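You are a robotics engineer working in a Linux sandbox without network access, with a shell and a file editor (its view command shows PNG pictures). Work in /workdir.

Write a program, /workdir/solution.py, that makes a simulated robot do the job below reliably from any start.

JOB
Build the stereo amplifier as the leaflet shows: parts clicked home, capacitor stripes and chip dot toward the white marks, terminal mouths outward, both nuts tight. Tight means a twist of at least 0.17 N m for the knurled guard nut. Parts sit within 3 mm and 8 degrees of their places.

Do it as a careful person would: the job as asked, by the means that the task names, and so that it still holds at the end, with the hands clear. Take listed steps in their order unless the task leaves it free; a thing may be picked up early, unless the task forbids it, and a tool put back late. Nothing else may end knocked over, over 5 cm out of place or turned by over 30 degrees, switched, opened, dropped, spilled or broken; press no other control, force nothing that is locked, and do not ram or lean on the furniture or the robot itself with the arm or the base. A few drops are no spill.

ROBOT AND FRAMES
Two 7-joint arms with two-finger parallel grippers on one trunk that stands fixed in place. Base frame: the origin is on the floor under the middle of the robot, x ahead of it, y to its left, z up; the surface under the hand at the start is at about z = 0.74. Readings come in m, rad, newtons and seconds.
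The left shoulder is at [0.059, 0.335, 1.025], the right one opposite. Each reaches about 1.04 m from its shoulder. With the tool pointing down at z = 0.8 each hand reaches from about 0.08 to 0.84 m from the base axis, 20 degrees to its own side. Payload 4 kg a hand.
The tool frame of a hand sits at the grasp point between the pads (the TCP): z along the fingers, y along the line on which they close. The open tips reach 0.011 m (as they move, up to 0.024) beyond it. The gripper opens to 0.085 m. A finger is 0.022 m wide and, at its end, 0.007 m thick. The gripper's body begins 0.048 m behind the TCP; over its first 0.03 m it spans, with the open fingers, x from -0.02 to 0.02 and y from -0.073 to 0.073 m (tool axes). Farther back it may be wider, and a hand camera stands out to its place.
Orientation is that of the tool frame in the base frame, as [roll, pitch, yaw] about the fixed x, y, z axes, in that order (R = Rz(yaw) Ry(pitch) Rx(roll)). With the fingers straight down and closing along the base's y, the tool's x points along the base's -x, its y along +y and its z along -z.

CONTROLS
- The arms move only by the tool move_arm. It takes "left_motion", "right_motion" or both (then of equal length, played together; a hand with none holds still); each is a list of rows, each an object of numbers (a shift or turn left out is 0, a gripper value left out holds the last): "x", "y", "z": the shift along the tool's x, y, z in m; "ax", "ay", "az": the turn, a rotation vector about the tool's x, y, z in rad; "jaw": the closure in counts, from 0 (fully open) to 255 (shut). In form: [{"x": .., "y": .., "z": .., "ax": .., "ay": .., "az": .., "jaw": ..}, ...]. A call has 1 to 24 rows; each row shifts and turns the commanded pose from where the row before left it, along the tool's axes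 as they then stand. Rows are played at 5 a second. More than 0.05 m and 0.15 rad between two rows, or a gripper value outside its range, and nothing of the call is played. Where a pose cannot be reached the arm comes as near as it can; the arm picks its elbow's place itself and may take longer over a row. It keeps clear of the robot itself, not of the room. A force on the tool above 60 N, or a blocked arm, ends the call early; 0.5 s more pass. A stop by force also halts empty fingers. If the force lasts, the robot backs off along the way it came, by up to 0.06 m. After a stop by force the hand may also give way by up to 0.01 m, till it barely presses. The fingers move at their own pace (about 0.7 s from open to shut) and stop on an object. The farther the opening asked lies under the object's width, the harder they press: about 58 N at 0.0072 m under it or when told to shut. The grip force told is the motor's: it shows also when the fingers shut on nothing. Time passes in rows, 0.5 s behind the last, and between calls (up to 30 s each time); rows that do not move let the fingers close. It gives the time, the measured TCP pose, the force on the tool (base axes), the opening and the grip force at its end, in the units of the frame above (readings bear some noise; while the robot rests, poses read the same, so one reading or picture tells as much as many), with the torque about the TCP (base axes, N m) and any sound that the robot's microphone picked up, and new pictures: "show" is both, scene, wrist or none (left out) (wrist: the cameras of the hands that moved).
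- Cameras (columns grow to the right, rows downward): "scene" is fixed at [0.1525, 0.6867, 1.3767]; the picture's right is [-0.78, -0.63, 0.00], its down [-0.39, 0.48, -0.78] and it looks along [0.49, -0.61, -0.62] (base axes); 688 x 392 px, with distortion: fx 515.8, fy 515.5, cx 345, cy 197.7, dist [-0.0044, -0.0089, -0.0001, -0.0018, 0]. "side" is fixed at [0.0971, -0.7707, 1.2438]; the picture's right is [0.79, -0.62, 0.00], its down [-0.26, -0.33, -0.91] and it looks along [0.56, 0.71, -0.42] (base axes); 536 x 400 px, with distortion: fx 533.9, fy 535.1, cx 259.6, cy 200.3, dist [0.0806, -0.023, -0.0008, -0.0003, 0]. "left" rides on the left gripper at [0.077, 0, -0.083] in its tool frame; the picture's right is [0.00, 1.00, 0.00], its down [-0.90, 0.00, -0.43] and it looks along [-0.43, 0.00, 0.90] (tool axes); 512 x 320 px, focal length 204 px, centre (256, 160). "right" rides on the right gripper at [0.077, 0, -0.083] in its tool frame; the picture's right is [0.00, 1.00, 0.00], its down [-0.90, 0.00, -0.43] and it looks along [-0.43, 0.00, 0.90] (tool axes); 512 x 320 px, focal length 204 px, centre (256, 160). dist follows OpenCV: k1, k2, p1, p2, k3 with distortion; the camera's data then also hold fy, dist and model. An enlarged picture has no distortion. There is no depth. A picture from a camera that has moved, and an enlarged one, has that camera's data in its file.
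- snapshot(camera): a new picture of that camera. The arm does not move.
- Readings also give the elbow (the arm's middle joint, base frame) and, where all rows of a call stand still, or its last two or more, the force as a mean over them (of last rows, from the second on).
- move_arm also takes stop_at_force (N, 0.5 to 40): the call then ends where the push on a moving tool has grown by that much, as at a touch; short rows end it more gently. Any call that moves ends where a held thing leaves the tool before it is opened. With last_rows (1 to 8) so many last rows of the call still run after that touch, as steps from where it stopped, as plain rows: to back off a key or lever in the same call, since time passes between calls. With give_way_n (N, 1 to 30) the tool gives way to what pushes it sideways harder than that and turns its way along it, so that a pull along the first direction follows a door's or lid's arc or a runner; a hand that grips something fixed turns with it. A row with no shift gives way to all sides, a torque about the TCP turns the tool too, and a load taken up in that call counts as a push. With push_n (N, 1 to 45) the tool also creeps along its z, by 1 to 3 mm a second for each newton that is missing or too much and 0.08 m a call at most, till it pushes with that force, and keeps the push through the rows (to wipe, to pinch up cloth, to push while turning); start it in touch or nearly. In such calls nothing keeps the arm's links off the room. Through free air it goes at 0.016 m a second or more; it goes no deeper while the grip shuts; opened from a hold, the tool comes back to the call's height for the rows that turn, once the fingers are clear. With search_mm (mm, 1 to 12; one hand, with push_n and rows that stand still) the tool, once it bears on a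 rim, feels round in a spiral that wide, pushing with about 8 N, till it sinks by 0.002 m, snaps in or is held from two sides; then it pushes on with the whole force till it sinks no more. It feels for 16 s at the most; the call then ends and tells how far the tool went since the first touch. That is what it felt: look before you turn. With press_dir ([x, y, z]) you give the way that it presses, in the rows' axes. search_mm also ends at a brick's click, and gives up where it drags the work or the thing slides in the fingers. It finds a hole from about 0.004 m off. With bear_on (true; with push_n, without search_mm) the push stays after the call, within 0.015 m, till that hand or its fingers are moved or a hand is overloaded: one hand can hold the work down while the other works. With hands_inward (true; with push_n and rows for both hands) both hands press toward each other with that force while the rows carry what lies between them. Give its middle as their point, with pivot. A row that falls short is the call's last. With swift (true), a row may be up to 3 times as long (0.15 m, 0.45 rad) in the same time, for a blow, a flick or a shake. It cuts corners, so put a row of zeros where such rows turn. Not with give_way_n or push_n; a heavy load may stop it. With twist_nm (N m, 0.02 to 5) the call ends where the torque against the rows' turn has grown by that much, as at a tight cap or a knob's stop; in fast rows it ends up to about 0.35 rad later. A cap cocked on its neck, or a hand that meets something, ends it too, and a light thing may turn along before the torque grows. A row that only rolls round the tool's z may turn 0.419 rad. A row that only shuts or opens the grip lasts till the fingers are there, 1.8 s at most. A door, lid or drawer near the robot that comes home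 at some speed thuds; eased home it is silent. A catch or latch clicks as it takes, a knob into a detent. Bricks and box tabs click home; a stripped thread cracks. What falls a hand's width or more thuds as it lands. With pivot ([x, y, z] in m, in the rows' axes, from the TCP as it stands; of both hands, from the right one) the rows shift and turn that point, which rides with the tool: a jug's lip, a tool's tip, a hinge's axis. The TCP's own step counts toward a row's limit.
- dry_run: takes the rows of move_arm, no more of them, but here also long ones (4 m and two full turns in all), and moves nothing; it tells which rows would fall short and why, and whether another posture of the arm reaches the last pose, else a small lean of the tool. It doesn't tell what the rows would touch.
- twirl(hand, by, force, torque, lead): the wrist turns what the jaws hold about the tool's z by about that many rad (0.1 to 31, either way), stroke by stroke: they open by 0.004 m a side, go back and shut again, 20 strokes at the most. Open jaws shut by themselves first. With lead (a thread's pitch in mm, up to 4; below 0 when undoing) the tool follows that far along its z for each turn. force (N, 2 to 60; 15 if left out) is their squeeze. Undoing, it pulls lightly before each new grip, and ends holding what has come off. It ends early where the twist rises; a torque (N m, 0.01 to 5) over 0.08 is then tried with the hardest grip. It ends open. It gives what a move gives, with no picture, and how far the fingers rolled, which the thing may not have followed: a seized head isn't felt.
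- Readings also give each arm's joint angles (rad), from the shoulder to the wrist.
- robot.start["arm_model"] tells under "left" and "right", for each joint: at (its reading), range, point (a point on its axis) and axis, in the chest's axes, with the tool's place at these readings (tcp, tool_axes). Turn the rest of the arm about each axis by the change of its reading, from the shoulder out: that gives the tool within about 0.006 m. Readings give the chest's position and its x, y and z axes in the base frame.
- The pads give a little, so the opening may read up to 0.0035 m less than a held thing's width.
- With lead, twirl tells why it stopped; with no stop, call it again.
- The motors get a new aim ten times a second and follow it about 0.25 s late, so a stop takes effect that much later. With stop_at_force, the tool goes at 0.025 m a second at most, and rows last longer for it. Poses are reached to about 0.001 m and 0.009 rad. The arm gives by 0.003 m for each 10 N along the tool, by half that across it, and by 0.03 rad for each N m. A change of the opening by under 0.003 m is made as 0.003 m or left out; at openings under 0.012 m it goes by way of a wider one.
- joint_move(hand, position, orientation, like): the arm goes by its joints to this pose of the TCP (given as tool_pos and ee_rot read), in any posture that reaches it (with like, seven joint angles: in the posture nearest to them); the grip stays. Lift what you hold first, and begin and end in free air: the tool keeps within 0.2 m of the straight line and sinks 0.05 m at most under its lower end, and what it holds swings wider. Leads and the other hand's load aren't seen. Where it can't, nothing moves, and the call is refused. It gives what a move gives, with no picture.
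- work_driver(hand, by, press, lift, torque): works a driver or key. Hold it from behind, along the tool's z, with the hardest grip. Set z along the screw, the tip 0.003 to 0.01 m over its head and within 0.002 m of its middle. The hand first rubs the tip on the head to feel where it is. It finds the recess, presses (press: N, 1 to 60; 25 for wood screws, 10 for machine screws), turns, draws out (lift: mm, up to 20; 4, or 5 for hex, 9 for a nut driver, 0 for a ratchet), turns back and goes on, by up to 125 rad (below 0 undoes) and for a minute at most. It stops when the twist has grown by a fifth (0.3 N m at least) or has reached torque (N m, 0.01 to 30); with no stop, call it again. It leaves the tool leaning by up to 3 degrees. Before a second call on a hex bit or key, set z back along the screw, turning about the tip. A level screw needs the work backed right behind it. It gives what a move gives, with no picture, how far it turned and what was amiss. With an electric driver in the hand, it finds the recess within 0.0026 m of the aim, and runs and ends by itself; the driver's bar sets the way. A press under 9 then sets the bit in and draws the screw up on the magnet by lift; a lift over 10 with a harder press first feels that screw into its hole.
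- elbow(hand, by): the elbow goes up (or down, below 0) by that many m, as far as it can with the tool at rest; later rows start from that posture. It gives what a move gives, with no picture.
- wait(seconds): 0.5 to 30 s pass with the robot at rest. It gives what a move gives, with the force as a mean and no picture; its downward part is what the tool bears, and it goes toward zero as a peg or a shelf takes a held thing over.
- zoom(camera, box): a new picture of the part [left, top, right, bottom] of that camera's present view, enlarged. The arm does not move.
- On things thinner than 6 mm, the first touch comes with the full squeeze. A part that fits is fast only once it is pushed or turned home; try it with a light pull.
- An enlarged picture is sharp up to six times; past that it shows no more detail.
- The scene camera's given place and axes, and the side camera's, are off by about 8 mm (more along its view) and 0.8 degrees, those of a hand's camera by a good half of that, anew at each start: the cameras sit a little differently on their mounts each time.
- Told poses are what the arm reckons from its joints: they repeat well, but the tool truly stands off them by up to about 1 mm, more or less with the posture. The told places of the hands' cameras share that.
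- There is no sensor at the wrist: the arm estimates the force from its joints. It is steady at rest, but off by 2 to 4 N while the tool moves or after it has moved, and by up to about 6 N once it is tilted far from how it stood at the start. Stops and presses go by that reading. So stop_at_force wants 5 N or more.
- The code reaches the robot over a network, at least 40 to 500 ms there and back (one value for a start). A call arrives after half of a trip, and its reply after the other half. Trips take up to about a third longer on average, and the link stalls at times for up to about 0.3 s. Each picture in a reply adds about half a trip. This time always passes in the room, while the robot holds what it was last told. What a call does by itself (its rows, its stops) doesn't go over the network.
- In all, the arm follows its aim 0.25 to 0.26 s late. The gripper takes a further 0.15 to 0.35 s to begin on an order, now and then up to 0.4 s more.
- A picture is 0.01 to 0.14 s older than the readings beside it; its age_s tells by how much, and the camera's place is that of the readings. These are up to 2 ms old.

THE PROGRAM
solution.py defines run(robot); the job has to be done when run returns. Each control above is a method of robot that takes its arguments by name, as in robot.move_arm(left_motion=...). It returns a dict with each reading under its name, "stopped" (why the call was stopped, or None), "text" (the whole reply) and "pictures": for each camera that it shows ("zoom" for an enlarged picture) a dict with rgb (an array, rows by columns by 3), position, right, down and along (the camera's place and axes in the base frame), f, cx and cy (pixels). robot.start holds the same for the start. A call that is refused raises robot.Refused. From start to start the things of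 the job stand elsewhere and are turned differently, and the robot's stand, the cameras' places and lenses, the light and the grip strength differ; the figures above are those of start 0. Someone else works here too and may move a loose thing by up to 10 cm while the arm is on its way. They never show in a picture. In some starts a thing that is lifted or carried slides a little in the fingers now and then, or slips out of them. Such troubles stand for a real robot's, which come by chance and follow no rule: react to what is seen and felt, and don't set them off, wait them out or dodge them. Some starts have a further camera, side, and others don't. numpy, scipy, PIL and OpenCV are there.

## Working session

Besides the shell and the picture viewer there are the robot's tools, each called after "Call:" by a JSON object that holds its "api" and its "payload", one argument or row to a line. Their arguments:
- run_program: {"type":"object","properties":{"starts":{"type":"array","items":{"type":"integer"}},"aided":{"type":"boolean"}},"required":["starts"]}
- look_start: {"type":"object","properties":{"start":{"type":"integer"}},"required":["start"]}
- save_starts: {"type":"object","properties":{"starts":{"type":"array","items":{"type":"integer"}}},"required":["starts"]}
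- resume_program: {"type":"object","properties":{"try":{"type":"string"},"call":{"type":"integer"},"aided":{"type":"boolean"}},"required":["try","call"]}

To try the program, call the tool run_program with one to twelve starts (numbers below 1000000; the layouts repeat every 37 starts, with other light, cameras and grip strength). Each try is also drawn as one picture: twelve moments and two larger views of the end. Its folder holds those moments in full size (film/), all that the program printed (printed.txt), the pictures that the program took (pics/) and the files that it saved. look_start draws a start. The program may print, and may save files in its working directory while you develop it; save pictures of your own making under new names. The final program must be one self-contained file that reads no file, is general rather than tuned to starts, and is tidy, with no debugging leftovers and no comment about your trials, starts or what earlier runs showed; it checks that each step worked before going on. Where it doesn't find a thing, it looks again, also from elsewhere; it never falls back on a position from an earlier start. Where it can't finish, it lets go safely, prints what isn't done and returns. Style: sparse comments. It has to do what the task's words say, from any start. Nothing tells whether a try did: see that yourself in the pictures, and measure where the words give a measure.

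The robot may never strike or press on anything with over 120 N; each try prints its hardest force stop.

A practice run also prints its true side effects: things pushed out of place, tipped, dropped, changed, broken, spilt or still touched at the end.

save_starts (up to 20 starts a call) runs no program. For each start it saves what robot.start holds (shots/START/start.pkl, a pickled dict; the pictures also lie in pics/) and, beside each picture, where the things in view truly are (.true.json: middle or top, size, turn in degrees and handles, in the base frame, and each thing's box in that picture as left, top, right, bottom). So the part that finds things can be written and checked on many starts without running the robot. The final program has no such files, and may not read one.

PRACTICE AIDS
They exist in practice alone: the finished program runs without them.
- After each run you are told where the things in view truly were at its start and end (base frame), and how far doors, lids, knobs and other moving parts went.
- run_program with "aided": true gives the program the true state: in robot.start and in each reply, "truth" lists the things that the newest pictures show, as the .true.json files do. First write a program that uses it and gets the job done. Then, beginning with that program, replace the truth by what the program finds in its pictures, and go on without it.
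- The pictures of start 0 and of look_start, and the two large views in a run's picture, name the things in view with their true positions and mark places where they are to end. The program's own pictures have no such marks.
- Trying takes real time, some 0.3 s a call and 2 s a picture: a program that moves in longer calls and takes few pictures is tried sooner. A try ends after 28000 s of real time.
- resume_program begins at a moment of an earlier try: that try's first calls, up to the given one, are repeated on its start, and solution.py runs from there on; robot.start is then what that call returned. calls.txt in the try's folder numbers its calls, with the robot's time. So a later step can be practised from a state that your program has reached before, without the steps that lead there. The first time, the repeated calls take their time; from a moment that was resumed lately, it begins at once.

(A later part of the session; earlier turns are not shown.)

```bash
cd /workdir; awk '/CKPT p8/,/CKPT p9/' runs/031_start95/log.txt | grep -v "  go \|went \|UNWIND\|unwound" | cut -c1-160 | tail -n +66 | head -120; cat src/h_workshop.py
```

```text
[1576] search ['capacitor'] None
[1579] sv [-0.  -0.2 -0. ] 0.96 sv_052
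[1582] sv [-0.2 -0.1 -0. ] 0.78 sv_053
[1584] sv [ 0.1 -0.4 -0. ] 0.76 sv_054
[1587] sv [-0.2 -0.4 -0. ] 0.22 sv_055
[1590] sv [ 0.2 -0.  -0. ] 0.11 sv_056
[1592] sv [ 0.3 -0.2 -0. ] 0.08 sv_057
[1597] sv [ 0.1  0.3 -0. ] 0.95 sv_058
[1600] sv [-0.1  0.3 -0. ] 0.95 sv_059
[1602] sv [-0.2  0.1 -0. ] 0.57 sv_060
[1605] sv [ 0.2  0.5 -0. ] 0.31 sv_061
[1607] sv [-0.1  0.5 -0. ] 0.21 sv_062
[1610] sv [ 0.1  0.1 -0. ] 0.09 sv_063
[1613] exam [ 37.2 541.1 -16. ] close_106 capacitor 0.30 -239.56 -239.56
[1619] exam [ 37.2 541.1 -16. ] close_107 capacitor 0.17 -159.84 -159.84
[1629] exam [-116.7 -462.7  -16. ] close_108 capacitor 0.45 -465.26 -465.26
[1634] exam [-116.7 -462.7  -16. ] close_109 capacitor 0.27 -481.62 -481.62
[1637] exam [ -54.5 -476.2  -16. ] close_110 capacitor 0.41 -486.81 -486.81
[1642] exam [ -54.5 -476.2  -16. ] close_111 capacitor 0.24 -12.69 -12.69
[1650] exam [ 219.  -176.1  -16. ] close_112 capacitor 0.41 -31.98 -31.98
[1655] exam [ 219.  -176.1  -16. ] close_113 capacitor 0.34 -49.97 -49.97
[1660] exam [-128.3  582.1  -16. ] close_114 capacitor 0.43 -218.00 -218.00
[1663] exam [-128.3  582.1  -16. ] close_115 capacitor 0.44 -203.28 -203.28
[1667] exam [  39.3 -149.4  -16. ] close_116 capacitor 0.47 19.02 5.92
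[1672] exam [  39.3 -149.4  -16. ] close_117 capacitor 0.38 4.79 4.79
[1677] exam [  39.3 -149.4  -16. ] close_118 capacitor 0.36 -6.05 -6.05
[1680] exam [ 124.3 -173.   -16. ] close_119 capacitor 0.27 1.16 1.16
[1685] exam [ 124.3 -173.   -16. ] close_120 capacitor 0.18 -36.49 -36.49
[1691] changed  [-39.3 -56.6   6. ] 70.30 80.88 0.21
[1691] changed  [ 5.8 -3.9  6. ] 17.63 23.50 0.62
[1691] changed  [ 6.8 81.7  6. ] 10.95 26.72 0.14
[1691] changed  [ 14.4 -40.8   6. ] 11.71 23.14 0.17
[1691] changed  [65.2 53.8  6. ] 14.24 26.91 0.52
[1691] changed  [60.2  1.3  6. ] 35.51 52.70 0.11
[1691] changed  [ 43.6 -83.6   6. ] 70.11 80.77 0.16
[1691] changed  [-39.3 -56.7   6. ] 60.46 64.60 0.21
[1691] changed  [ 41.6 -83.7   6. ] 54.01 65.96 0.15
[1693] changed  [ 84.2 -41.2   6. ] 19.71 21.36 0.14
[1693] changed  [40.8  8.5  6. ] 95.24 162.79 0.16
[1693] changed  [-23.3 -39.4   6. ] 17.25 24.64 0.15
[1695] exam [-39.3 -56.7   6. ] close_121 capacitor 0.39 -130.05 -130.05
[1699] exam [-39.3 -56.7   6. ] close_122 capacitor 0.39 -25.71 -25.71
[1702] exam [ 43.6 -83.6   6. ] close_123 capacitor 0.44 1.34 1.34
[1706] exam [ 43.6 -83.6   6. ] close_124 capacitor 0.39 -25.03 -25.03
[1710] exam [ 84.2 -41.2   6. ] close_125 capacitor 0.37 -28.24 -28.24
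[1716] exam [ 84.2 -41.2   6. ] close_126 capacitor 0.43 -24.19 -24.19
[1718] exam [ 5.8 -3.9  6. ] close_127 capacitor 0.61 -164.57 -164.57
[1723] exam [ 5.8 -3.9  6. ] close_128 capacitor 0.40 -136.83 -136.83
[1725] exam [65.2 53.8  6. ] close_129 capacitor 0.50 -55.37 -55.37
[1731] exam [65.2 53.8  6. ] close_130 capacitor 0.50 -11.27 -11.27
[1734] exam [-23.3 -39.4   6. ] close_131 capacitor 0.45 -205.06 -205.06
[1739] exam [-23.3 -39.4   6. ] close_132 capacitor 0.36 -170.91 -170.91
[1742] exam [60.2  1.3  6. ] close_133 capacitor 0.56 11.79 11.79
[1748] exam [60.2  1.3  6. ] close_134 capacitor 0.42 -7.41 -7.41
[1751] exam [ 14.4 -40.8   6. ] close_135 capacitor 0.64 24.99 16.87
[1756] exam [ 14.4 -40.8   6. ] close_136 capacitor 0.38 -6.45 -6.45
[1758] exam [ 6.8 81.7  6. ] close_137 capacitor 0.30 -39.58 -39.58
[1764] exam [ 6.8 81.7  6. ] close_138 capacitor 0.31 -14.57 -14.57
[1765] search ['capacitor'] None
[1768] sv [-0.  -0.2 -0. ] 0.96 sv_064
[1770] sv [ 0.2 -0.2 -0. ] 0.77 sv_065
[1773] sv [-0.2 -0.1 -0. ] 0.60 sv_066
[1776] sv [-0.2 -0.3 -0. ] 0.43 sv_067
[1778] sv [ 0.1 -0.1 -0. ] 0.09 sv_068
[1784] sv [ 0.2 -0.  -0. ] 0.04 sv_069
[1790] sv [ 0.3 -0.2 -0. ] 0.04 sv_070
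[1792] sv [-0.3 -0.2 -0. ] 0.03 sv_071
[1795] sv [-0.2  0.2 -0. ] 0.92 sv_072
[1800] sv [-0.   0.4 -0. ] 0.91 sv_073
[1802] sv [ 0.1  0.4 -0. ] 0.83 sv_074
[1805] sv [-0.2  0.3 -0. ] 0.22 sv_075
[1807] sv [-0.2  0.5 -0. ] 0.10 sv_076
[1809] sv [ 0.1  0.2 -0. ] 0.02 sv_077
[1814] exam [ -89.  -458.2  -16. ] close_139 capacitor 0.21 -461.60 -461.60
[1817] exam [ -89.  -458.2  -16. ] close_140 capacitor 0.22 -455.10 -455.10
[1820] exam [ -87.  -478.2  -16. ] close_141 capacitor 0.27 -575.47 -575.47
[1824] exam [ -87.  -478.2  -16. ] close_142 capacitor 0.28 -420.51 -420.51
[1828] exam [159.4 -61.4 -16. ] close_143 capacitor 0.45 23.22 3.79
[1835] exam [159.4 -61.4 -16. ] close_144 capacitor 0.42 9.10 9.10
[1841] exam [159.4 -61.4 -16. ] close_145 capacitor 0.31 -5.20 -5.20
[1844] exam [164.1 126.9 -16. ] close_146 capacitor 0.51 19.15 9.19
[1848] exam [164.1 126.9 -16. ] close_147 capacitor 0.23 -33.47 -33.47
[1850] exam [168.3  47.9 -16. ] close_148 capacitor 0.35 -57.57 -57.57
[1855] exam [168.3  47.9 -16. ] close_149 capacitor 0.35 -40.59 -40.59
[1858] exam [183. 183. -16.] close_150 capacitor 0.24 -33.80 -33.80
[1864] exam [183. 183. -16.] close_151 capacitor 0.31 -44.93 -44.93
[1868] exam [182.1  83.4 -16. ] close_152 capacitor 0.31 5.95 5.95
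[1873] exam [182.1  83.4 -16. ] close_153 capacitor 0.25 -40.40 -40.40
[1876] exam [ 100.2 -220.2  -16. ] close_154 capacitor 0.39 29.22 2.28
[1881] exam [ 100.2 -220.2  -16. ] close_155 capacitor 0.30 -1.09 -1.09
[1884] exam [-182.8 -124.1  -16. ] close_156 None 0 -1 []
[1889] exam [-182.8 -124.1  -16. ] close_157 capacitor 0.34 4.49 4.49
[1896] exam [-182.8 -124.1  -16. ] close_158 capacitor 0.33 6.01 6.01
[1902] changed  [-40.9 -70.9   6. ] 52.52 60.22 0.13
[1902] changed  [65.9 55.9  6. ] 18.40 40.51 0.30
[1902] changed  [59.4 -1.5  6. ] 32.11 71.69 0.11
[1902] changed  [ 48.5 -75.8   6. ] 67.75 81.80 0.13
[1904] changed  [69.8 35.9  6. ] 46.45 121.40 0.14
[1904] changed  [67.7 12.1  6. ] 22.96 22.96 0.12
[1904] changed  [73.1 52.3  6. ] 25.00 42.99 0.15
[1907] exam [ 48.5 -75.8   6. ] close_159 capacitor 0.63 39.47 13.90
[1912] exam [ 48.5 -75.8   6. ] close_160 capacitor 0.39 -9.91 -9.91
[1915] exam [65.9 55.9  6. ] close_161 capacitor 0.57 -2.06 -2.06
[1920] exam [65.9 55.9  6. ] close_162 capacitor 0.21 -63.79 -63.79
[1923] exam [67.7 12.1  6. ] close_163 capacitor 0.58 7.75 0.67
[1927] exam [67.7 12.1  6. ] close_164 capacitor 0.60 3.54 0.13
[1933] exam [67.7 12.1  6. ] close_165 capacitor 0.63 2.67 0.00
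[1936] exam [-40.9 -70.9   6. ] close_166 capacitor 0.49 -14.20 -14.20
[1940] exam [-40.9 -70.9   6. ] close_167 capacitor 0.30 -25.26 -25.26
[1941] search ['capacitor'] None
[1945] sv [-0.1 -0.2 -0. ] 0.95 sv_078
[1947] sv [ 0.1 -0.4 -0. ] 0.90 sv_079
[1950] sv [-0.2 -0.1 -0. ] 0.59 sv_080
[1953] sv [-0.2 -0.4 -0. ] 0.24 sv_081
[1955] sv [ 0.2 -0.4 -0. ] 0.25 sv_082
[1958] sv [ 0.2 -0.  -0. ] 0.04 sv_083
[1961] sv [-0.3 -0.2 -0. ] 0.03 sv_084
[1964] sv [-0.2  0.2 -0. ] 0.93 sv_085
[1969] sv [ 0.1  0.4 -0. ] 0.85 sv_086
[1971] sv [ 0.3  0.3 -0. ] 0.23 sv_087


# ---------------------------------------------------------------- looking about

def attitudes(leans, ways):
    """Turns of the tool: straight down, and leaning by some degrees in so many ways."""
    leans = [np.eye(3)] + [turn(heading(2 * np.pi * k / ways) * lean * DEG) for lean in leans for k in range(ways)]
    return np.array([lean @ spin(yaw * DEG) @ DOWN for lean in leans for yaw in range(0, 360, 15)])


ATTITUDES, FINE_ATTITUDES = attitudes((14, 28, 42), 8), attitudes((14, 28, 42, 54), 24)
SLANTS = [EZ] + [heading(a * DEG, 22 * DEG) for a in (180, 90, 270)]


class Workshop:
    """Both arms and what they know of the bench, in the board's frame."""

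    def __init__(self, robot):
        self.robot = robot
        self.arms = [Arm(robot, hand) for hand in HANDS]
        self.active = None
        self.board, self.leaflet = HERE, frame(p=[0.2, 0.046, TABLE])
        self.bench = bare_bench(self.leaflet)
        self.clutter, self.cleared = np.zeros((2, *Relief.SIZE), np.uint8)
        self.things, self.references = [], []
        self.wary, self.jolted = True, False

    def relief(self, without=(), bare=False):
        """What the hands must keep clear of; while the bench isn't known, they keep high."""
        relief = Relief(np.maximum(self.bench.heights, 0.09) if self.wary and not bare else self.bench.heights)
        relief.add(CHASSIS, self.board).add(BOARD, self.board)
        for thing in self.things:
            if thing not in without:
                thing.add_to(relief)
        return relief

    def park(self, arm):
        if arm.twist() > 1:
            arm.unwind(self.relief())
        arm.withdraw((0.27, 0.22, -0.02), self.relief())

    def take_turn(self, arm):
        """One arm works at a time; the other waits aside."""
        if self.active is not arm:
            self.park(self.arms[arm is self.arms[0]])
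            self.active = arm

    def look(self, point, distance, width, dislike, arms=None, sights=(0, 17, 34)):
        """A picture of the point. dislike rates directions from the point to the camera."""
        relief, options = self.relief(), []
        screens = self.relief([t for t in self.things if not t.kind or np.linalg.norm(t.spot - point) < 0.025], bare=True)
        for sight, arm in itertools.product(sights, arms or self.arms):
            back = ATTITUDES @ heading(0, np.pi - sight * DEG)
            poses = frame(ATTITUDES, point + back * distance - ATTITUDES @ CAMERA[:3, 3])
            strain = arm.strain(poses)
            hidden = ~screens.lets_see(point, point + back * distance)
            cost = (dislike(back) + 6 * np.maximum(strain - 0.25, 0) + 1.5 * np.arccos(-ATTITUDES[:, 2, 2].clip(-1, 1))
                    + 0.25 * np.abs(arm.posture(poses)[2] - arm.joints[6]) + 1.5 * (arm is not self.active) + 12 * hidden)
            options += [(cost[k], arm, poses[k]) for k in np.flatnonzero(strain < 0.9)]
        failures = 0
        for _, arm, pose in sorted(options, key=lambda option: option[0]):
            if relief.passes(pose, WIDE):
                self.take_turn(arm)
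                try:
                    arm.travel(pose, relief, opening=WIDE)
                except OutOfReach:
                    failures += 1
                    if failures < 6:
                        continue
                    raise
                arm.rest()
                return arm.photo(point, width)
        raise OutOfReach("no place to look from")

    def look_down(self, point, slant=EZ, distance=0.3, width=0.44):
        return self.look(point, distance, width, lambda back: -25 * back @ slant + 20 * (back @ slant < 0.77), sights=(14,))

    def find_board(self):
        """Sets both arms' frames roughly on the board."""
        level = 0.74 - TABLE
        for attempt in range(4):
            views = [arm.photo() for arm in self.arms]
            patches = [blue_patch(view, level) for view in views]
            found = [pose for pose, sides in patches if np.abs(sides / MM - BOARD_SIZE).max() < 30]
            if found:
                for arm in self.arms:
                    arm.agree(frame(p=-np.mean(found, 0)[:3, 3]))
                return views
            for arm in self.arms:
                spot = [0.42 + 0.05 * attempt, arm.side * (0.16 + 0.06 * attempt), 1.05]
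                arm.follow(line(arm.aim, frame(DOWN, spot)))
        raise Stuck("the board isn't to be seen")

    def calibrate(self, arm):
        """Finds how the camera sits on the hand, and sets the arm's frame on the board."""
        self.take_turn(arm)
        arm.grip(0.04)
        arm.rest()
        finger_view = arm.photo(apply(arm.tool, [0, 0, 0.003]), 0.095)
        fingers = fit_fingers(finger_view, arm.camera)
        if fingers.support < 0.86:
            self.park(arm)
            raise Trouble(f"the {arm.hand} camera doesn't make out its fingers")
        arm.mount = inverse(finger_view.told) @ finger_view.tool @ inverse(fingers.pose) @ finger_view.pose
        sightings = []
        for yaw, x, y in ((0, 0, 35), (0, 0, -35), (90, 0, 0), (180, 0, 0), (45, 0, 0), (135, 0, 0), (20, -20, 0)):
            around = heading(np.pi + arm.side * yaw * DEG, 17 * DEG)
            spot = np.array([x, y, 0]) * MM
            view = self.look(spot, 0.27, 0.42 if 40 < yaw < 140 else 0.36, lambda back: -150 * back @ around, [arm], (17,))
            seen = fit_board(view, sightings[-1][1].pose if sightings else blue_patch(view, 0)[0])
            log('cal', arm.hand, yaw, seen.support); keep(view, f'cal_{arm.hand}_{len(sightings)}')
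            if seen.support > 0.6:
                sightings.append((view, seen))
            if len(sightings) == 4:
                arm.mount, board = solve_mount(sightings, finger_view, fingers, arm.mount)
                log('mount', fingers.support, gap(HERE, arm.mount) / np.repeat([MM, DEG], 3), 'board', gap(HERE, board) / np.repeat([MM, DEG], 3))
                keep(finger_view, f'fin_{arm.hand}')
                return arm.agree(inverse(board))
        raise Trouble(f"the {arm.hand} camera couldn't be set on the board")

    def find_leaflet(self, views):
        """Finds the leaflet, to keep clear of it: in the first views, or else in new ones."""
        for slant in SLANTS:
            seen = fit_leaflet(views)
            log('leaflet', seen.support, gap(HERE, seen.pose) / np.repeat([MM, DEG], 3))
            if seen.support > 0.5:
                self.leaflet, self.bench = seen.pose, bare_bench(seen.pose)
                return
            views = [self.look_down(np.array([0.06, y, 0]), slant, 0.34, 1.0) for y in (-0.1, 0.2)]
        raise Stuck("the leaflet isn't to be seen")

    def note_bare_chassis(self):
        spots = np.array([[0.04, -0.01, 0], [0.04, 0.11, 0]])
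        self.references = [(spot, self.look_down(spot)) for spot in spots]
        for _, view in self.references: keep(view, 'ref')

    def find_board_again(self):
        built = [thing for thing in self.things if thing.place is not None]
        for slant in SLANTS:
            self.wary = True
            guess, sides = blue_patch(self.look_down(self.board[:3, 3], slant, 0.34, 0.56), 0)
            guess = guess @ frame(p=EX * (BOARD_SIZE[0] * MM - sides[0]) / 2)  # the guard plate may hide its far side
            view = self.look_down(guess[:3, 3], slant, 0.27, 0.38)
            view.screens += [(thing.kind.shape, guess @ thing.place) for thing in built]
            seen = fit_board(view, guess)
            log('REFIND', keep(view, 'refind'), sides * 1e3, seen.support, gap(HERE, guess) / np.repeat([MM, DEG], 3), gap(HERE, seen.pose) / np.repeat([MM, DEG], 3))
            if seen.support > 0.55:
                board = frame(turn_onto(seen.pose[:3, 2], EZ) @ seen.pose[:3, :3], seen.pose[:3, 3] * [1, 1, 0])
                if np.abs(apply(board, BOARD_RIM.hull) - apply(self.board, BOARD_RIM.hull)).max() > 1.5 * MM:
                    self.board = board
                for thing in built:
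                    thing.see(thing.kind, self.board @ thing.place)
                self.wary = self.jolted = False
                return
        raise Stuck("the board isn't to be found again")

    def parts(self):
        parts = [(t.kind.shape, t.pose) for t in self.things if t.kind]
        return parts + [(shape, lifted(pose, -0.017)) for shape, pose in parts if shape.radius > 0.1]

    def known(self):
        return [(HOLDERS, HERE), (CHASSIS, self.board), (BOARD, self.board), (LEAFLET, self.leaflet), *self.parts()]

    def survey(self, slant, near=None):
        """Looks over the bench from above, or only near a point; gives the pictures."""
        x, y = np.meshgrid(np.arange(-0.3, 0.35, 0.01), np.arange(-0.52, 0.6, 0.01), indexing="ij")
        cells, views = np.stack([x, y, 0 * x + MAT + 0.006], -1), []
        unseen = np.abs((x - 0.01) / 0.33) ** 2.5 + np.abs((y - 0.03) / 0.53) ** 2.5 < 1
        if near is not None:
            unseen = np.hypot(x - near[0], y - near[1]) < 0.13
        for side in (y < 0, y >= 0)[::1 if self.active is self.arms[1] else -1]:
            while True:
                unseen &= self.relief(bare=True).height(cells, 8) < MAT + MM
                gain = cv2.GaussianBlur((unseen & side).astype(np.float32), (0, 0), 6, borderType=cv2.BORDER_CONSTANT)
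                nearby = np.linalg.norm(cells - self.active.tool[:3, 3], axis=2)
                i, j = np.unravel_index((gain * (unseen & side) / (0.6 + nearby)).argmax(), gain.shape)
                if gain[i, j] < 0.02 or not unseen[i, j]:
                    break
                unseen[max(i - 2, 0):i + 3, max(j - 2, 0):j + 3] = False
                with contextlib.suppress(OutOfReach):
                    views.append(self.look_down(cells[i, j], slant))
                    log('sv', cells[i, j], float(gain[i, j]), keep(views[-1], 'sv'))
                    self.note_patches(views[-1], odd_patches(views[-1], self.known()))
                    unseen[unseen] = ~views[-1].shows(cells[unseen], 14, self.known())
        self.wary = False
        return views

    def search_chassis(self):
        """Takes the first pictures of the chassis again, to see what has come to lie on it."""
        for spot, before in self.references:
            arm = self.arms[HANDS.index(before.hand)]
            self.take_turn(arm)
            with contextlib.suppress(OutOfReach):
                arm.travel(self.board @ before.tool, self.relief(), opening=WIDE)
                arm.rest()
                view = arm.photo(apply(self.board, spot), 0.44)
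                for patch in changed_patches(view, before, self.board, self.parts()):
                    log('changed', keep(view, 'again') if 0 else '', patch.points.mean(0) * 1e3, patch.width, patch.length, float(patch.tint))
                    self.note_thing(patch, 2.6 - 4 * min(patch.tint, 0.4) + (patch.width < 13))
                keep(view, 'again')

    def search_plate(self):
        """What has fallen onto the guard plate is lost in its outline, so the plate is examined all along."""
        for plate in [thing for thing in self.things if thing.kind is PLATE and thing.place is not None]:
            for y in np.linspace(-97, 97, 8):
                spot = apply(plate.pose, np.array([0, y, 11]) * MM)
                self.things.append(Thing(spot, spot[:2] + oblong(20, 20) * MM))

    def note_patches(self, view, patches):
        for patch in patches:
            spot = patch.points.mean(0)
            if patch.width > 65 and patch.tint > 0.3 or patch.cut and abs(spot[1] - 0.04) > 0.485 and patch.length > 60:
                self.note_clutter(patch.points)
            else:
                self.note_thing(patch, patch.cut + 2 * (patch.width < 19) + angle(view.pose[:3, 3] - spot, EZ))

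    def note_thing(self, patch, doubt):
        thing = Thing(patch.points.mean(0), cv2.convexHull(patch.points[:, :2].astype(np.float32))[:, 0], doubt)
        twins = [t for t in self.things if not t.kind and np.linalg.norm((t.spot - thing.spot)[:2]) < 0.02]
        if patch.length < 120 and all(doubt < twin.doubt for twin in twins):
            self.things = [t for t in self.things if t not in twins] + [thing]

    def look_closely(self, point, earlier, width=0.115):
        """A slanting close view, from another side than the earlier ones."""
        sides = [unit((view.pose[:3, 3] - point)[:2]) for view in earlier]

        def dislike(back):
            alike = sum(3 * np.maximum(unit(back[:, :2]) @ side + 0.4, 0) ** 2 for side in sides)
            return ((np.arccos(back[:, 2]) - 36 * DEG) / (11 * DEG)) ** 2 + alike

        return self.look(point, 0.2, width, dislike)

    def note_clutter(self, points, there=True):
        """Large things such as cloths are taken for steep heaps. Where a part has been recognised there is none."""
        cells = self.bench.cells(points)
        if there:
            self.clutter[cells[:, 0], cells[:, 1]] = 1
            self.clutter = cv2.morphologyEx(self.clutter, cv2.MORPH_CLOSE, np.ones((9, 9)))
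        else:
            self.cleared |= cv2.dilate(cv2.fillConvexPoly(0 * self.cleared, cv2.convexHull(cells[:, ::-1].copy()), 1), disc(13))
        if there or (self.clutter & self.cleared).any():
            self.clutter &= 1 - self.cleared
            depth = cv2.distanceTransform(cv2.morphologyEx(self.clutter, cv2.MORPH_OPEN, np.ones((13, 13))), cv2.DIST_L2, 3) * MM
            heap = np.where(depth > 0, TABLE + np.minimum(0.025 + 2 * depth, 0.115), TABLE)
            self.bench = Relief(np.maximum(bare_bench(self.leaflet).heights, heap).astype(np.float32))

    def missing(self):
        return [kind for kind in KIT if sum(thing.kind is kind for thing in self.things) < len(kind.places)]

    def loose(self, kinds=KIT):
        return [thing for thing in self.things if thing.kind in kinds and thing.place is None]

    def screens(self, near, without=None):
        """The board, the chassis and the parts that may hide something near a point."""
        parts = [t for t in self.things if t.kind and t is not without and np.linalg.norm(t.spot - near) < 0.13]
        return [(BOARD, self.board), (CHASSIS, self.board)] + [(t.kind.shape, t.pose) for t in parts]

    def guesses(self, views, spot, tilted, earlier=()):
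        ground = bare_bench(self.leaflet).add(CHASSIS, self.board).add(BOARD, self.board)
        for thing in self.things:
            if thing.place is not None:
                thing.add_to(ground)
        kinds = [kind for kind in self.missing() if kind is not PLATE]
        found = recognise(views, spot, floors_round(spot, ground), kinds, tilted, self.screens(spot), earlier)
        spots = np.array([thing.spot for thing in self.things if thing.kind] + [EZ])
        return [g for g in found if np.linalg.norm(spots - apply(g.pose, g.kind.shape.middle), axis=1).min() > 0.01]

    def examine(self, thing):
        """Looks at a thing from several sides; it stays on the list only if it is a missing part."""
        views, guesses, spot = [], [], thing.spot
        try:
            while len(views) < 4:
                views.append(self.look_closely(spot, views))
                guesses = self.guesses(views, spot, False, guesses[:1])
                if len(views) > 1 and not (guesses and convincing(guesses[0])):
                    guesses = sorted(guesses + self.guesses(views, spot, True), key=lambda guess: -guess.merit)
                best = guesses[0] if guesses else Guess(None, None, 0, -1)
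                log('exam', spot * 1e3, keep(views[-1], 'close'), best.kind and best.kind.name, best.support, best.merit, guesses and lead(guesses))
                if len(views) > 1 and convincing(best) and lead(guesses, len(views) < 4) > (15, 10, 4)[len(views) - 2]:
                    self.note_clutter(apply(best.pose, best.kind.shape.hull), False)
                    thing.marks_seen = lead(guesses) > 4
                    return thing.see(best.kind, best.pose)
                if len(views) > 1 and best.merit < (0, 15, 15)[len(views) - 2]:
                    break
                if convincing(best):
                    spot = apply(best.pose, best.kind.shape.middle)
        except OutOfReach:
            pass
        self.things.remove(thing)

    def look_again(self, thing):
        """Examines the spot where a lost part was last seen."""
        self.things.append(Thing(thing.spot, apply(thing.pose, thing.kind.shape.hull)[:, :2]))
        self.examine(self.things[-1])

    def examine_all(self, done):
        """Examines things, the likeliest and nearest first, till no part is missing; done collects their spots."""
        while set(self.missing()) - {PLATE} and not all(thing.kind for thing in self.things):
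            spots = np.array([thing.spot for thing in self.things if thing.kind] + [EZ])
            thing = min((thing for thing in self.things if not thing.kind),
                        key=lambda t: max(t.doubt, 0.9) + 1.5 * np.linalg.norm(t.spot - self.active.tool[:3, 3])
                        + 4 * (np.linalg.norm((spots - t.spot)[:, :2], axis=1).min() < 0.03))
            if any(np.linalg.norm(thing.spot - spot) < 0.008 for spot in done):
                self.things.remove(thing)
            else:
                done.append(thing.spot)
                self.examine(thing)
        self.things = [thing for thing in self.things if thing.kind]

    def find_plate(self, slant, near):
        """The guard plate is too long for a close look. It comes on rails behind the board."""
        spots = [(0.135, 0.046), (0.05, 0.3), (0.05, -0.22), (-0.17, 0.2), (-0.17, -0.12)] if near is None else [near[:2]]
        for spot in spots:
            with contextlib.suppress(OutOfReach):
                pose, sides = orange_patch(self.look_down(np.r_[spot, -0.01], slant, 0.33, 0.6), -0.01)
                log('orange', pose[:3, 3] * 1e3, sides * 1e3)
                if sides[1] > 0.13:
                    across = pose[:3, 0] * np.sign(pose[0, 0] or 1)
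                    views = [self.look_down(pose[:3, 3], unit(EZ - lean * across), 0.28, 0.4) for lean in (-0.1, 0.55)]
                    seen = fit_plate(views)
                    log('plate', seen.support, gap(HERE, seen.pose) / np.repeat([MM, DEG], 3), [keep(view, 'plate') for view in views])
                    if seen.support > 0.6:
                        return self.things.append(Thing(None).see(PLATE, seen.pose))

    def gather(self, kinds, slants, near=None):
        """Searches till no part of these kinds is missing; all over the bench, or only near a point."""
        for slant in slants:
            if PLATE in kinds and PLATE in self.missing():
                self.find_plate(slant, near)
            if not set(kinds) & set(self.missing()) - {PLATE}:
                continue
            log('search', [k.name for k in self.missing()], near)
            first, done = self.wary, []
            views = self.survey(slant, near)
            self.examine_all(done)
            by_chassis = near is None or np.linalg.norm(near - apply(self.board, CHASSIS.middle)) < 0.3
            if set(kinds) & set(self.missing()) and by_chassis and not first:
                self.search_chassis()
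                self.examine_all(done)
            if self.missing():
                for view in views:
                    self.note_patches(view, odd_patches(view, self.known()))
                self.examine_all(done)
            if set(kinds) & set(self.missing()) and by_chassis and slant is slants[1]:
                self.search_plate()
                self.examine_all(done)
```

```bash
cd /workdir; awk '/CKPT p8/,/CKPT p9/' runs/031_start95/log.txt | grep -v "  go \|went \|UNWIND\|unwound" | cut -c1-160 | tail -n +186 | grep -v "changed\| sv " | head -90
```

```text
[1981] exam [172.5 139.9 -16. ] close_168 capacitor 0.33 -49.50 -49.50
[1987] exam [172.5 139.9 -16. ] close_169 capacitor 0.25 -16.31 -16.31
[1995] exam [ 223.2 -157.1  -16. ] close_170 capacitor 0.37 3.37 3.37
[1998] exam [ 223.2 -157.1  -16. ] close_171 capacitor 0.64 115.58 72.81
[2005] exam [ 223.2 -157.1  -16. ] close_172 capacitor 0.68 121.78 102.52
[2005] DRAG capacitor [ 232.2 -148.2   -9.7] [-60.6 -35.    0. ]
[2005] DRAG capacitor [ 232.2 -148.2   -9.7] [-35.  -60.6   0. ]
[2006] DRAG capacitor [ 232.2 -148.2   -9.7] [-70.   0.   0.]
[2006] DRAG capacitor [ 232.2 -148.2   -9.7] [-60.6  35.    0. ]
[2010] DRAG capacitor [ 232.2 -148.2   -9.7] [ -0. -70.   0.]
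[2013] DRAG capacitor [ 232.2 -148.2   -9.7] [-38.6 -10.4   0. ]
[2016] DRAG capacitor [ 232.2 -148.2   -9.7] [-40.   0.   0.]
[2020] DRAG capacitor [ 232.2 -148.2   -9.7] [-38.6  10.4   0. ]
[2020] DRAG capacitor [ 232.2 -148.2   -9.7] [-34.6 -20.    0. ]
[2023] DRAG capacitor [ 232.2 -148.2   -9.7] [ 35.  -60.6   0. ]
[2027] DRAG capacitor [ 232.2 -148.2   -9.7] [-34.6  20.    0. ]
[2027] DRAG capacitor [ 232.2 -148.2   -9.7] [-28.3 -28.3   0. ]
[2028] DRAG capacitor [ 232.2 -148.2   -9.7] [-20.  -34.6   0. ]
[2031] DRAG capacitor [ 232.2 -148.2   -9.7] [-10.4 -38.6   0. ]
[2032] DRAG capacitor [ 232.2 -148.2   -9.7] [-60.6 -35.    0. ]
[2032] DRAG capacitor [ 232.2 -148.2   -9.7] [-35.  -60.6   0. ]
[2032] DRAG capacitor [ 232.2 -148.2   -9.7] [-70.   0.   0.]
[2032] DRAG capacitor [ 232.2 -148.2   -9.7] [-60.6  35.    0. ]
[2032] DRAG capacitor [ 232.2 -148.2   -9.7] [ -0. -70.   0.]
[2032] DRAG capacitor [ 232.2 -148.2   -9.7] [-38.6 -10.4   0. ]
[2033] DRAG capacitor [ 232.2 -148.2   -9.7] [-40.   0.   0.]
[2033] DRAG capacitor [ 232.2 -148.2   -9.7] [-38.6  10.4   0. ]
[2033] DRAG capacitor [ 232.2 -148.2   -9.7] [-34.6 -20.    0. ]
[2033] DRAG capacitor [ 232.2 -148.2   -9.7] [ 35.  -60.6   0. ]
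[2033] DRAG capacitor [ 232.2 -148.2   -9.7] [-34.6  20.    0. ]
[2033] DRAG capacitor [ 232.2 -148.2   -9.7] [-28.3 -28.3   0. ]
[2034] DRAG capacitor [ 232.2 -148.2   -9.7] [-35.   60.6   0. ]
[2034] DRAG capacitor [ 232.2 -148.2   -9.7] [-20.  -34.6   0. ]
[2034] DRAG capacitor [ 232.2 -148.2   -9.7] [-28.3  28.3   0. ]
[2034] DRAG capacitor [ 232.2 -148.2   -9.7] [-10.4 -38.6   0. ]
[2034] TROUBLE Gone the fingers can't get at the capacitor [ 177.4 -163.1   62.6]
[2048] search ['capacitor'] [ 0.2 -0.1 -0. ]
[2053] exam [166.6 -48.  -16. ] close_173 capacitor 0.27 6.08 6.08
[2059] exam [166.6 -48.  -16. ] close_174 capacitor 0.24 -32.96 -32.96
[2068] exam [ 123.3 -173.7  -16. ] close_175 None 0 -1 []
[2072] exam [ 123.3 -173.7  -16. ] close_176 capacitor 0.29 -2.50 -2.50
[2075] exam [  97.3 -221.4  -16. ] close_177 capacitor 0.14 -19.13 -19.13
[2079] exam [  97.3 -221.4  -16. ] close_178 capacitor 0.25 -20.03 -20.03
[2082] exam [  38.8 -151.9  -16. ] close_179 capacitor 0.40 -1.65 -1.65
[2087] exam [  38.8 -151.9  -16. ] close_180 capacitor 0.28 -35.99 -35.99
[2087] search ['capacitor'] [ 0.2 -0.1 -0. ]
[2093] exam [ 100.3 -222.4  -16. ] close_181 capacitor 0.37 -4.30 -4.30
[2098] exam [ 100.3 -222.4  -16. ] close_182 capacitor 0.32 -22.28 -22.28
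[2102] exam [ 232.2 -148.2   -9.7] close_183 capacitor 0.39 -9.15 -9.15
[2107] exam [ 232.2 -148.2   -9.7] close_184 capacitor 0.31 -38.61 -38.61
[2107] search ['capacitor'] None
[2159] exam [-83. 417. -16.] close_185 capacitor 0.39 11.17 2.07
[2163] exam [-83. 417. -16.] close_186 capacitor 0.23 -18.84 -18.84
[2168] exam [ 123.2 -175.3  -16. ] close_187 None 0 -1 []
[2173] exam [ 123.2 -175.3  -16. ] close_188 capacitor 0.29 -31.31 -31.31
[2176] exam [  98.7 -221.4  -16. ] close_189 capacitor 0.43 34.51 4.89
[2181] exam [  98.7 -221.4  -16. ] close_190 capacitor 0.31 -2.68 -2.68
[2185] exam [-114.6 -381.8  -16. ] close_191 capacitor 0.35 3.47 3.47
[2190] exam [-114.6 -381.8  -16. ] close_192 capacitor 0.26 -7.82 -7.82
[2193] exam [-168.9 -317.9  -16. ] close_193 capacitor 0.37 -12.38 -12.38
[2199] exam [-168.9 -317.9  -16. ] close_194 capacitor 0.25 -25.56 -25.56
[2202] exam [-185.1 -108.1  -16. ] close_195 None 0 -1 []
[2206] exam [-185.1 -108.1  -16. ] close_196 capacitor 0.29 4.41 4.41
[2211] exam [-185.1 -108.1  -16. ] close_197 capacitor 0.29 -7.47 -7.47
[2224] exam [ 47.2 -30.2   6. ] close_198 capacitor 0.37 -4.59 -4.59
[2229] exam [ 47.2 -30.2   6. ] close_199 capacitor 0.30 -131.45 -131.45
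[2232] exam [ 53.1 -68.1   6. ] close_200 capacitor 0.52 8.65 8.65
[2236] exam [ 53.1 -68.1   6. ] close_201 capacitor 0.38 -10.47 -10.47
[2240] exam [ 75.2 -12.9   6. ] close_202 capacitor 0.31 -29.66 -29.66
[2246] exam [ 75.2 -12.9   6. ] close_203 capacitor 0.66 3.60 3.60
[2252] exam [ 75.2 -12.9   6. ] close_204 capacitor 0.57 -30.78 -30.78
[2256] exam [-41.1 -86.9   6. ] close_205 None 0 -1 []
[2261] exam [-41.1 -86.9   6. ] close_206 None 0 -1 []
[2264] exam [51.7 18.8  6. ] close_207 capacitor 0.49 -304.16 -304.16
[2269] exam [51.7 18.8  6. ] close_208 capacitor 0.35 -195.27 -195.27
[2273] exam [66.6 55.4  6. ] close_209 capacitor 0.55 -480.00 -480.00
[2278] exam [66.6 55.4  6. ] close_210 capacitor 0.27 -383.87 -383.87
[2279] search ['capacitor'] None
[2323] exam [ -58.8 -476.9  -16. ] close_211 capacitor 0.29 -9.33 -9.33
[2330] exam [ -58.8 -476.9  -16. ] close_212 capacitor 0.26 -32.13 -32.13
[2333] exam [-101.  -467.2  -16. ] close_213 capacitor 0.32 -5.76 -5.76
[2339] exam [-101.  -467.2  -16. ] close_214 capacitor 0.22 -35.93 -35.93
[2344] exam [ 36.4 541.  -16. ] close_215 capacitor 0.33 -210.26 -210.26
[2351] exam [ 36.4 541.  -16. ] close_216 capacitor 0.19 -32.94 -32.94
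[2365] exam [-128.7  580.1  -16. ] close_217 capacitor 0.27 -10.33 -10.33
[2371] exam [-128.7  580.1  -16. ] close_218 capacitor 0.17 -34.18 -34.18
[2374] exam [185.8 112.5 -16. ] close_219 capacitor 0.47 29.78 6.62
[2380] exam [185.8 112.5 -16. ] close_220 capacitor 0.49 16.36 16.36
[2385] exam [185.8 112.5 -16. ] close_221 capacitor 0.36 -5.88 -5.88
[2390] exam [187.   88.3 -16. ] close_222 capacitor 0.52 50.49 25.86
```

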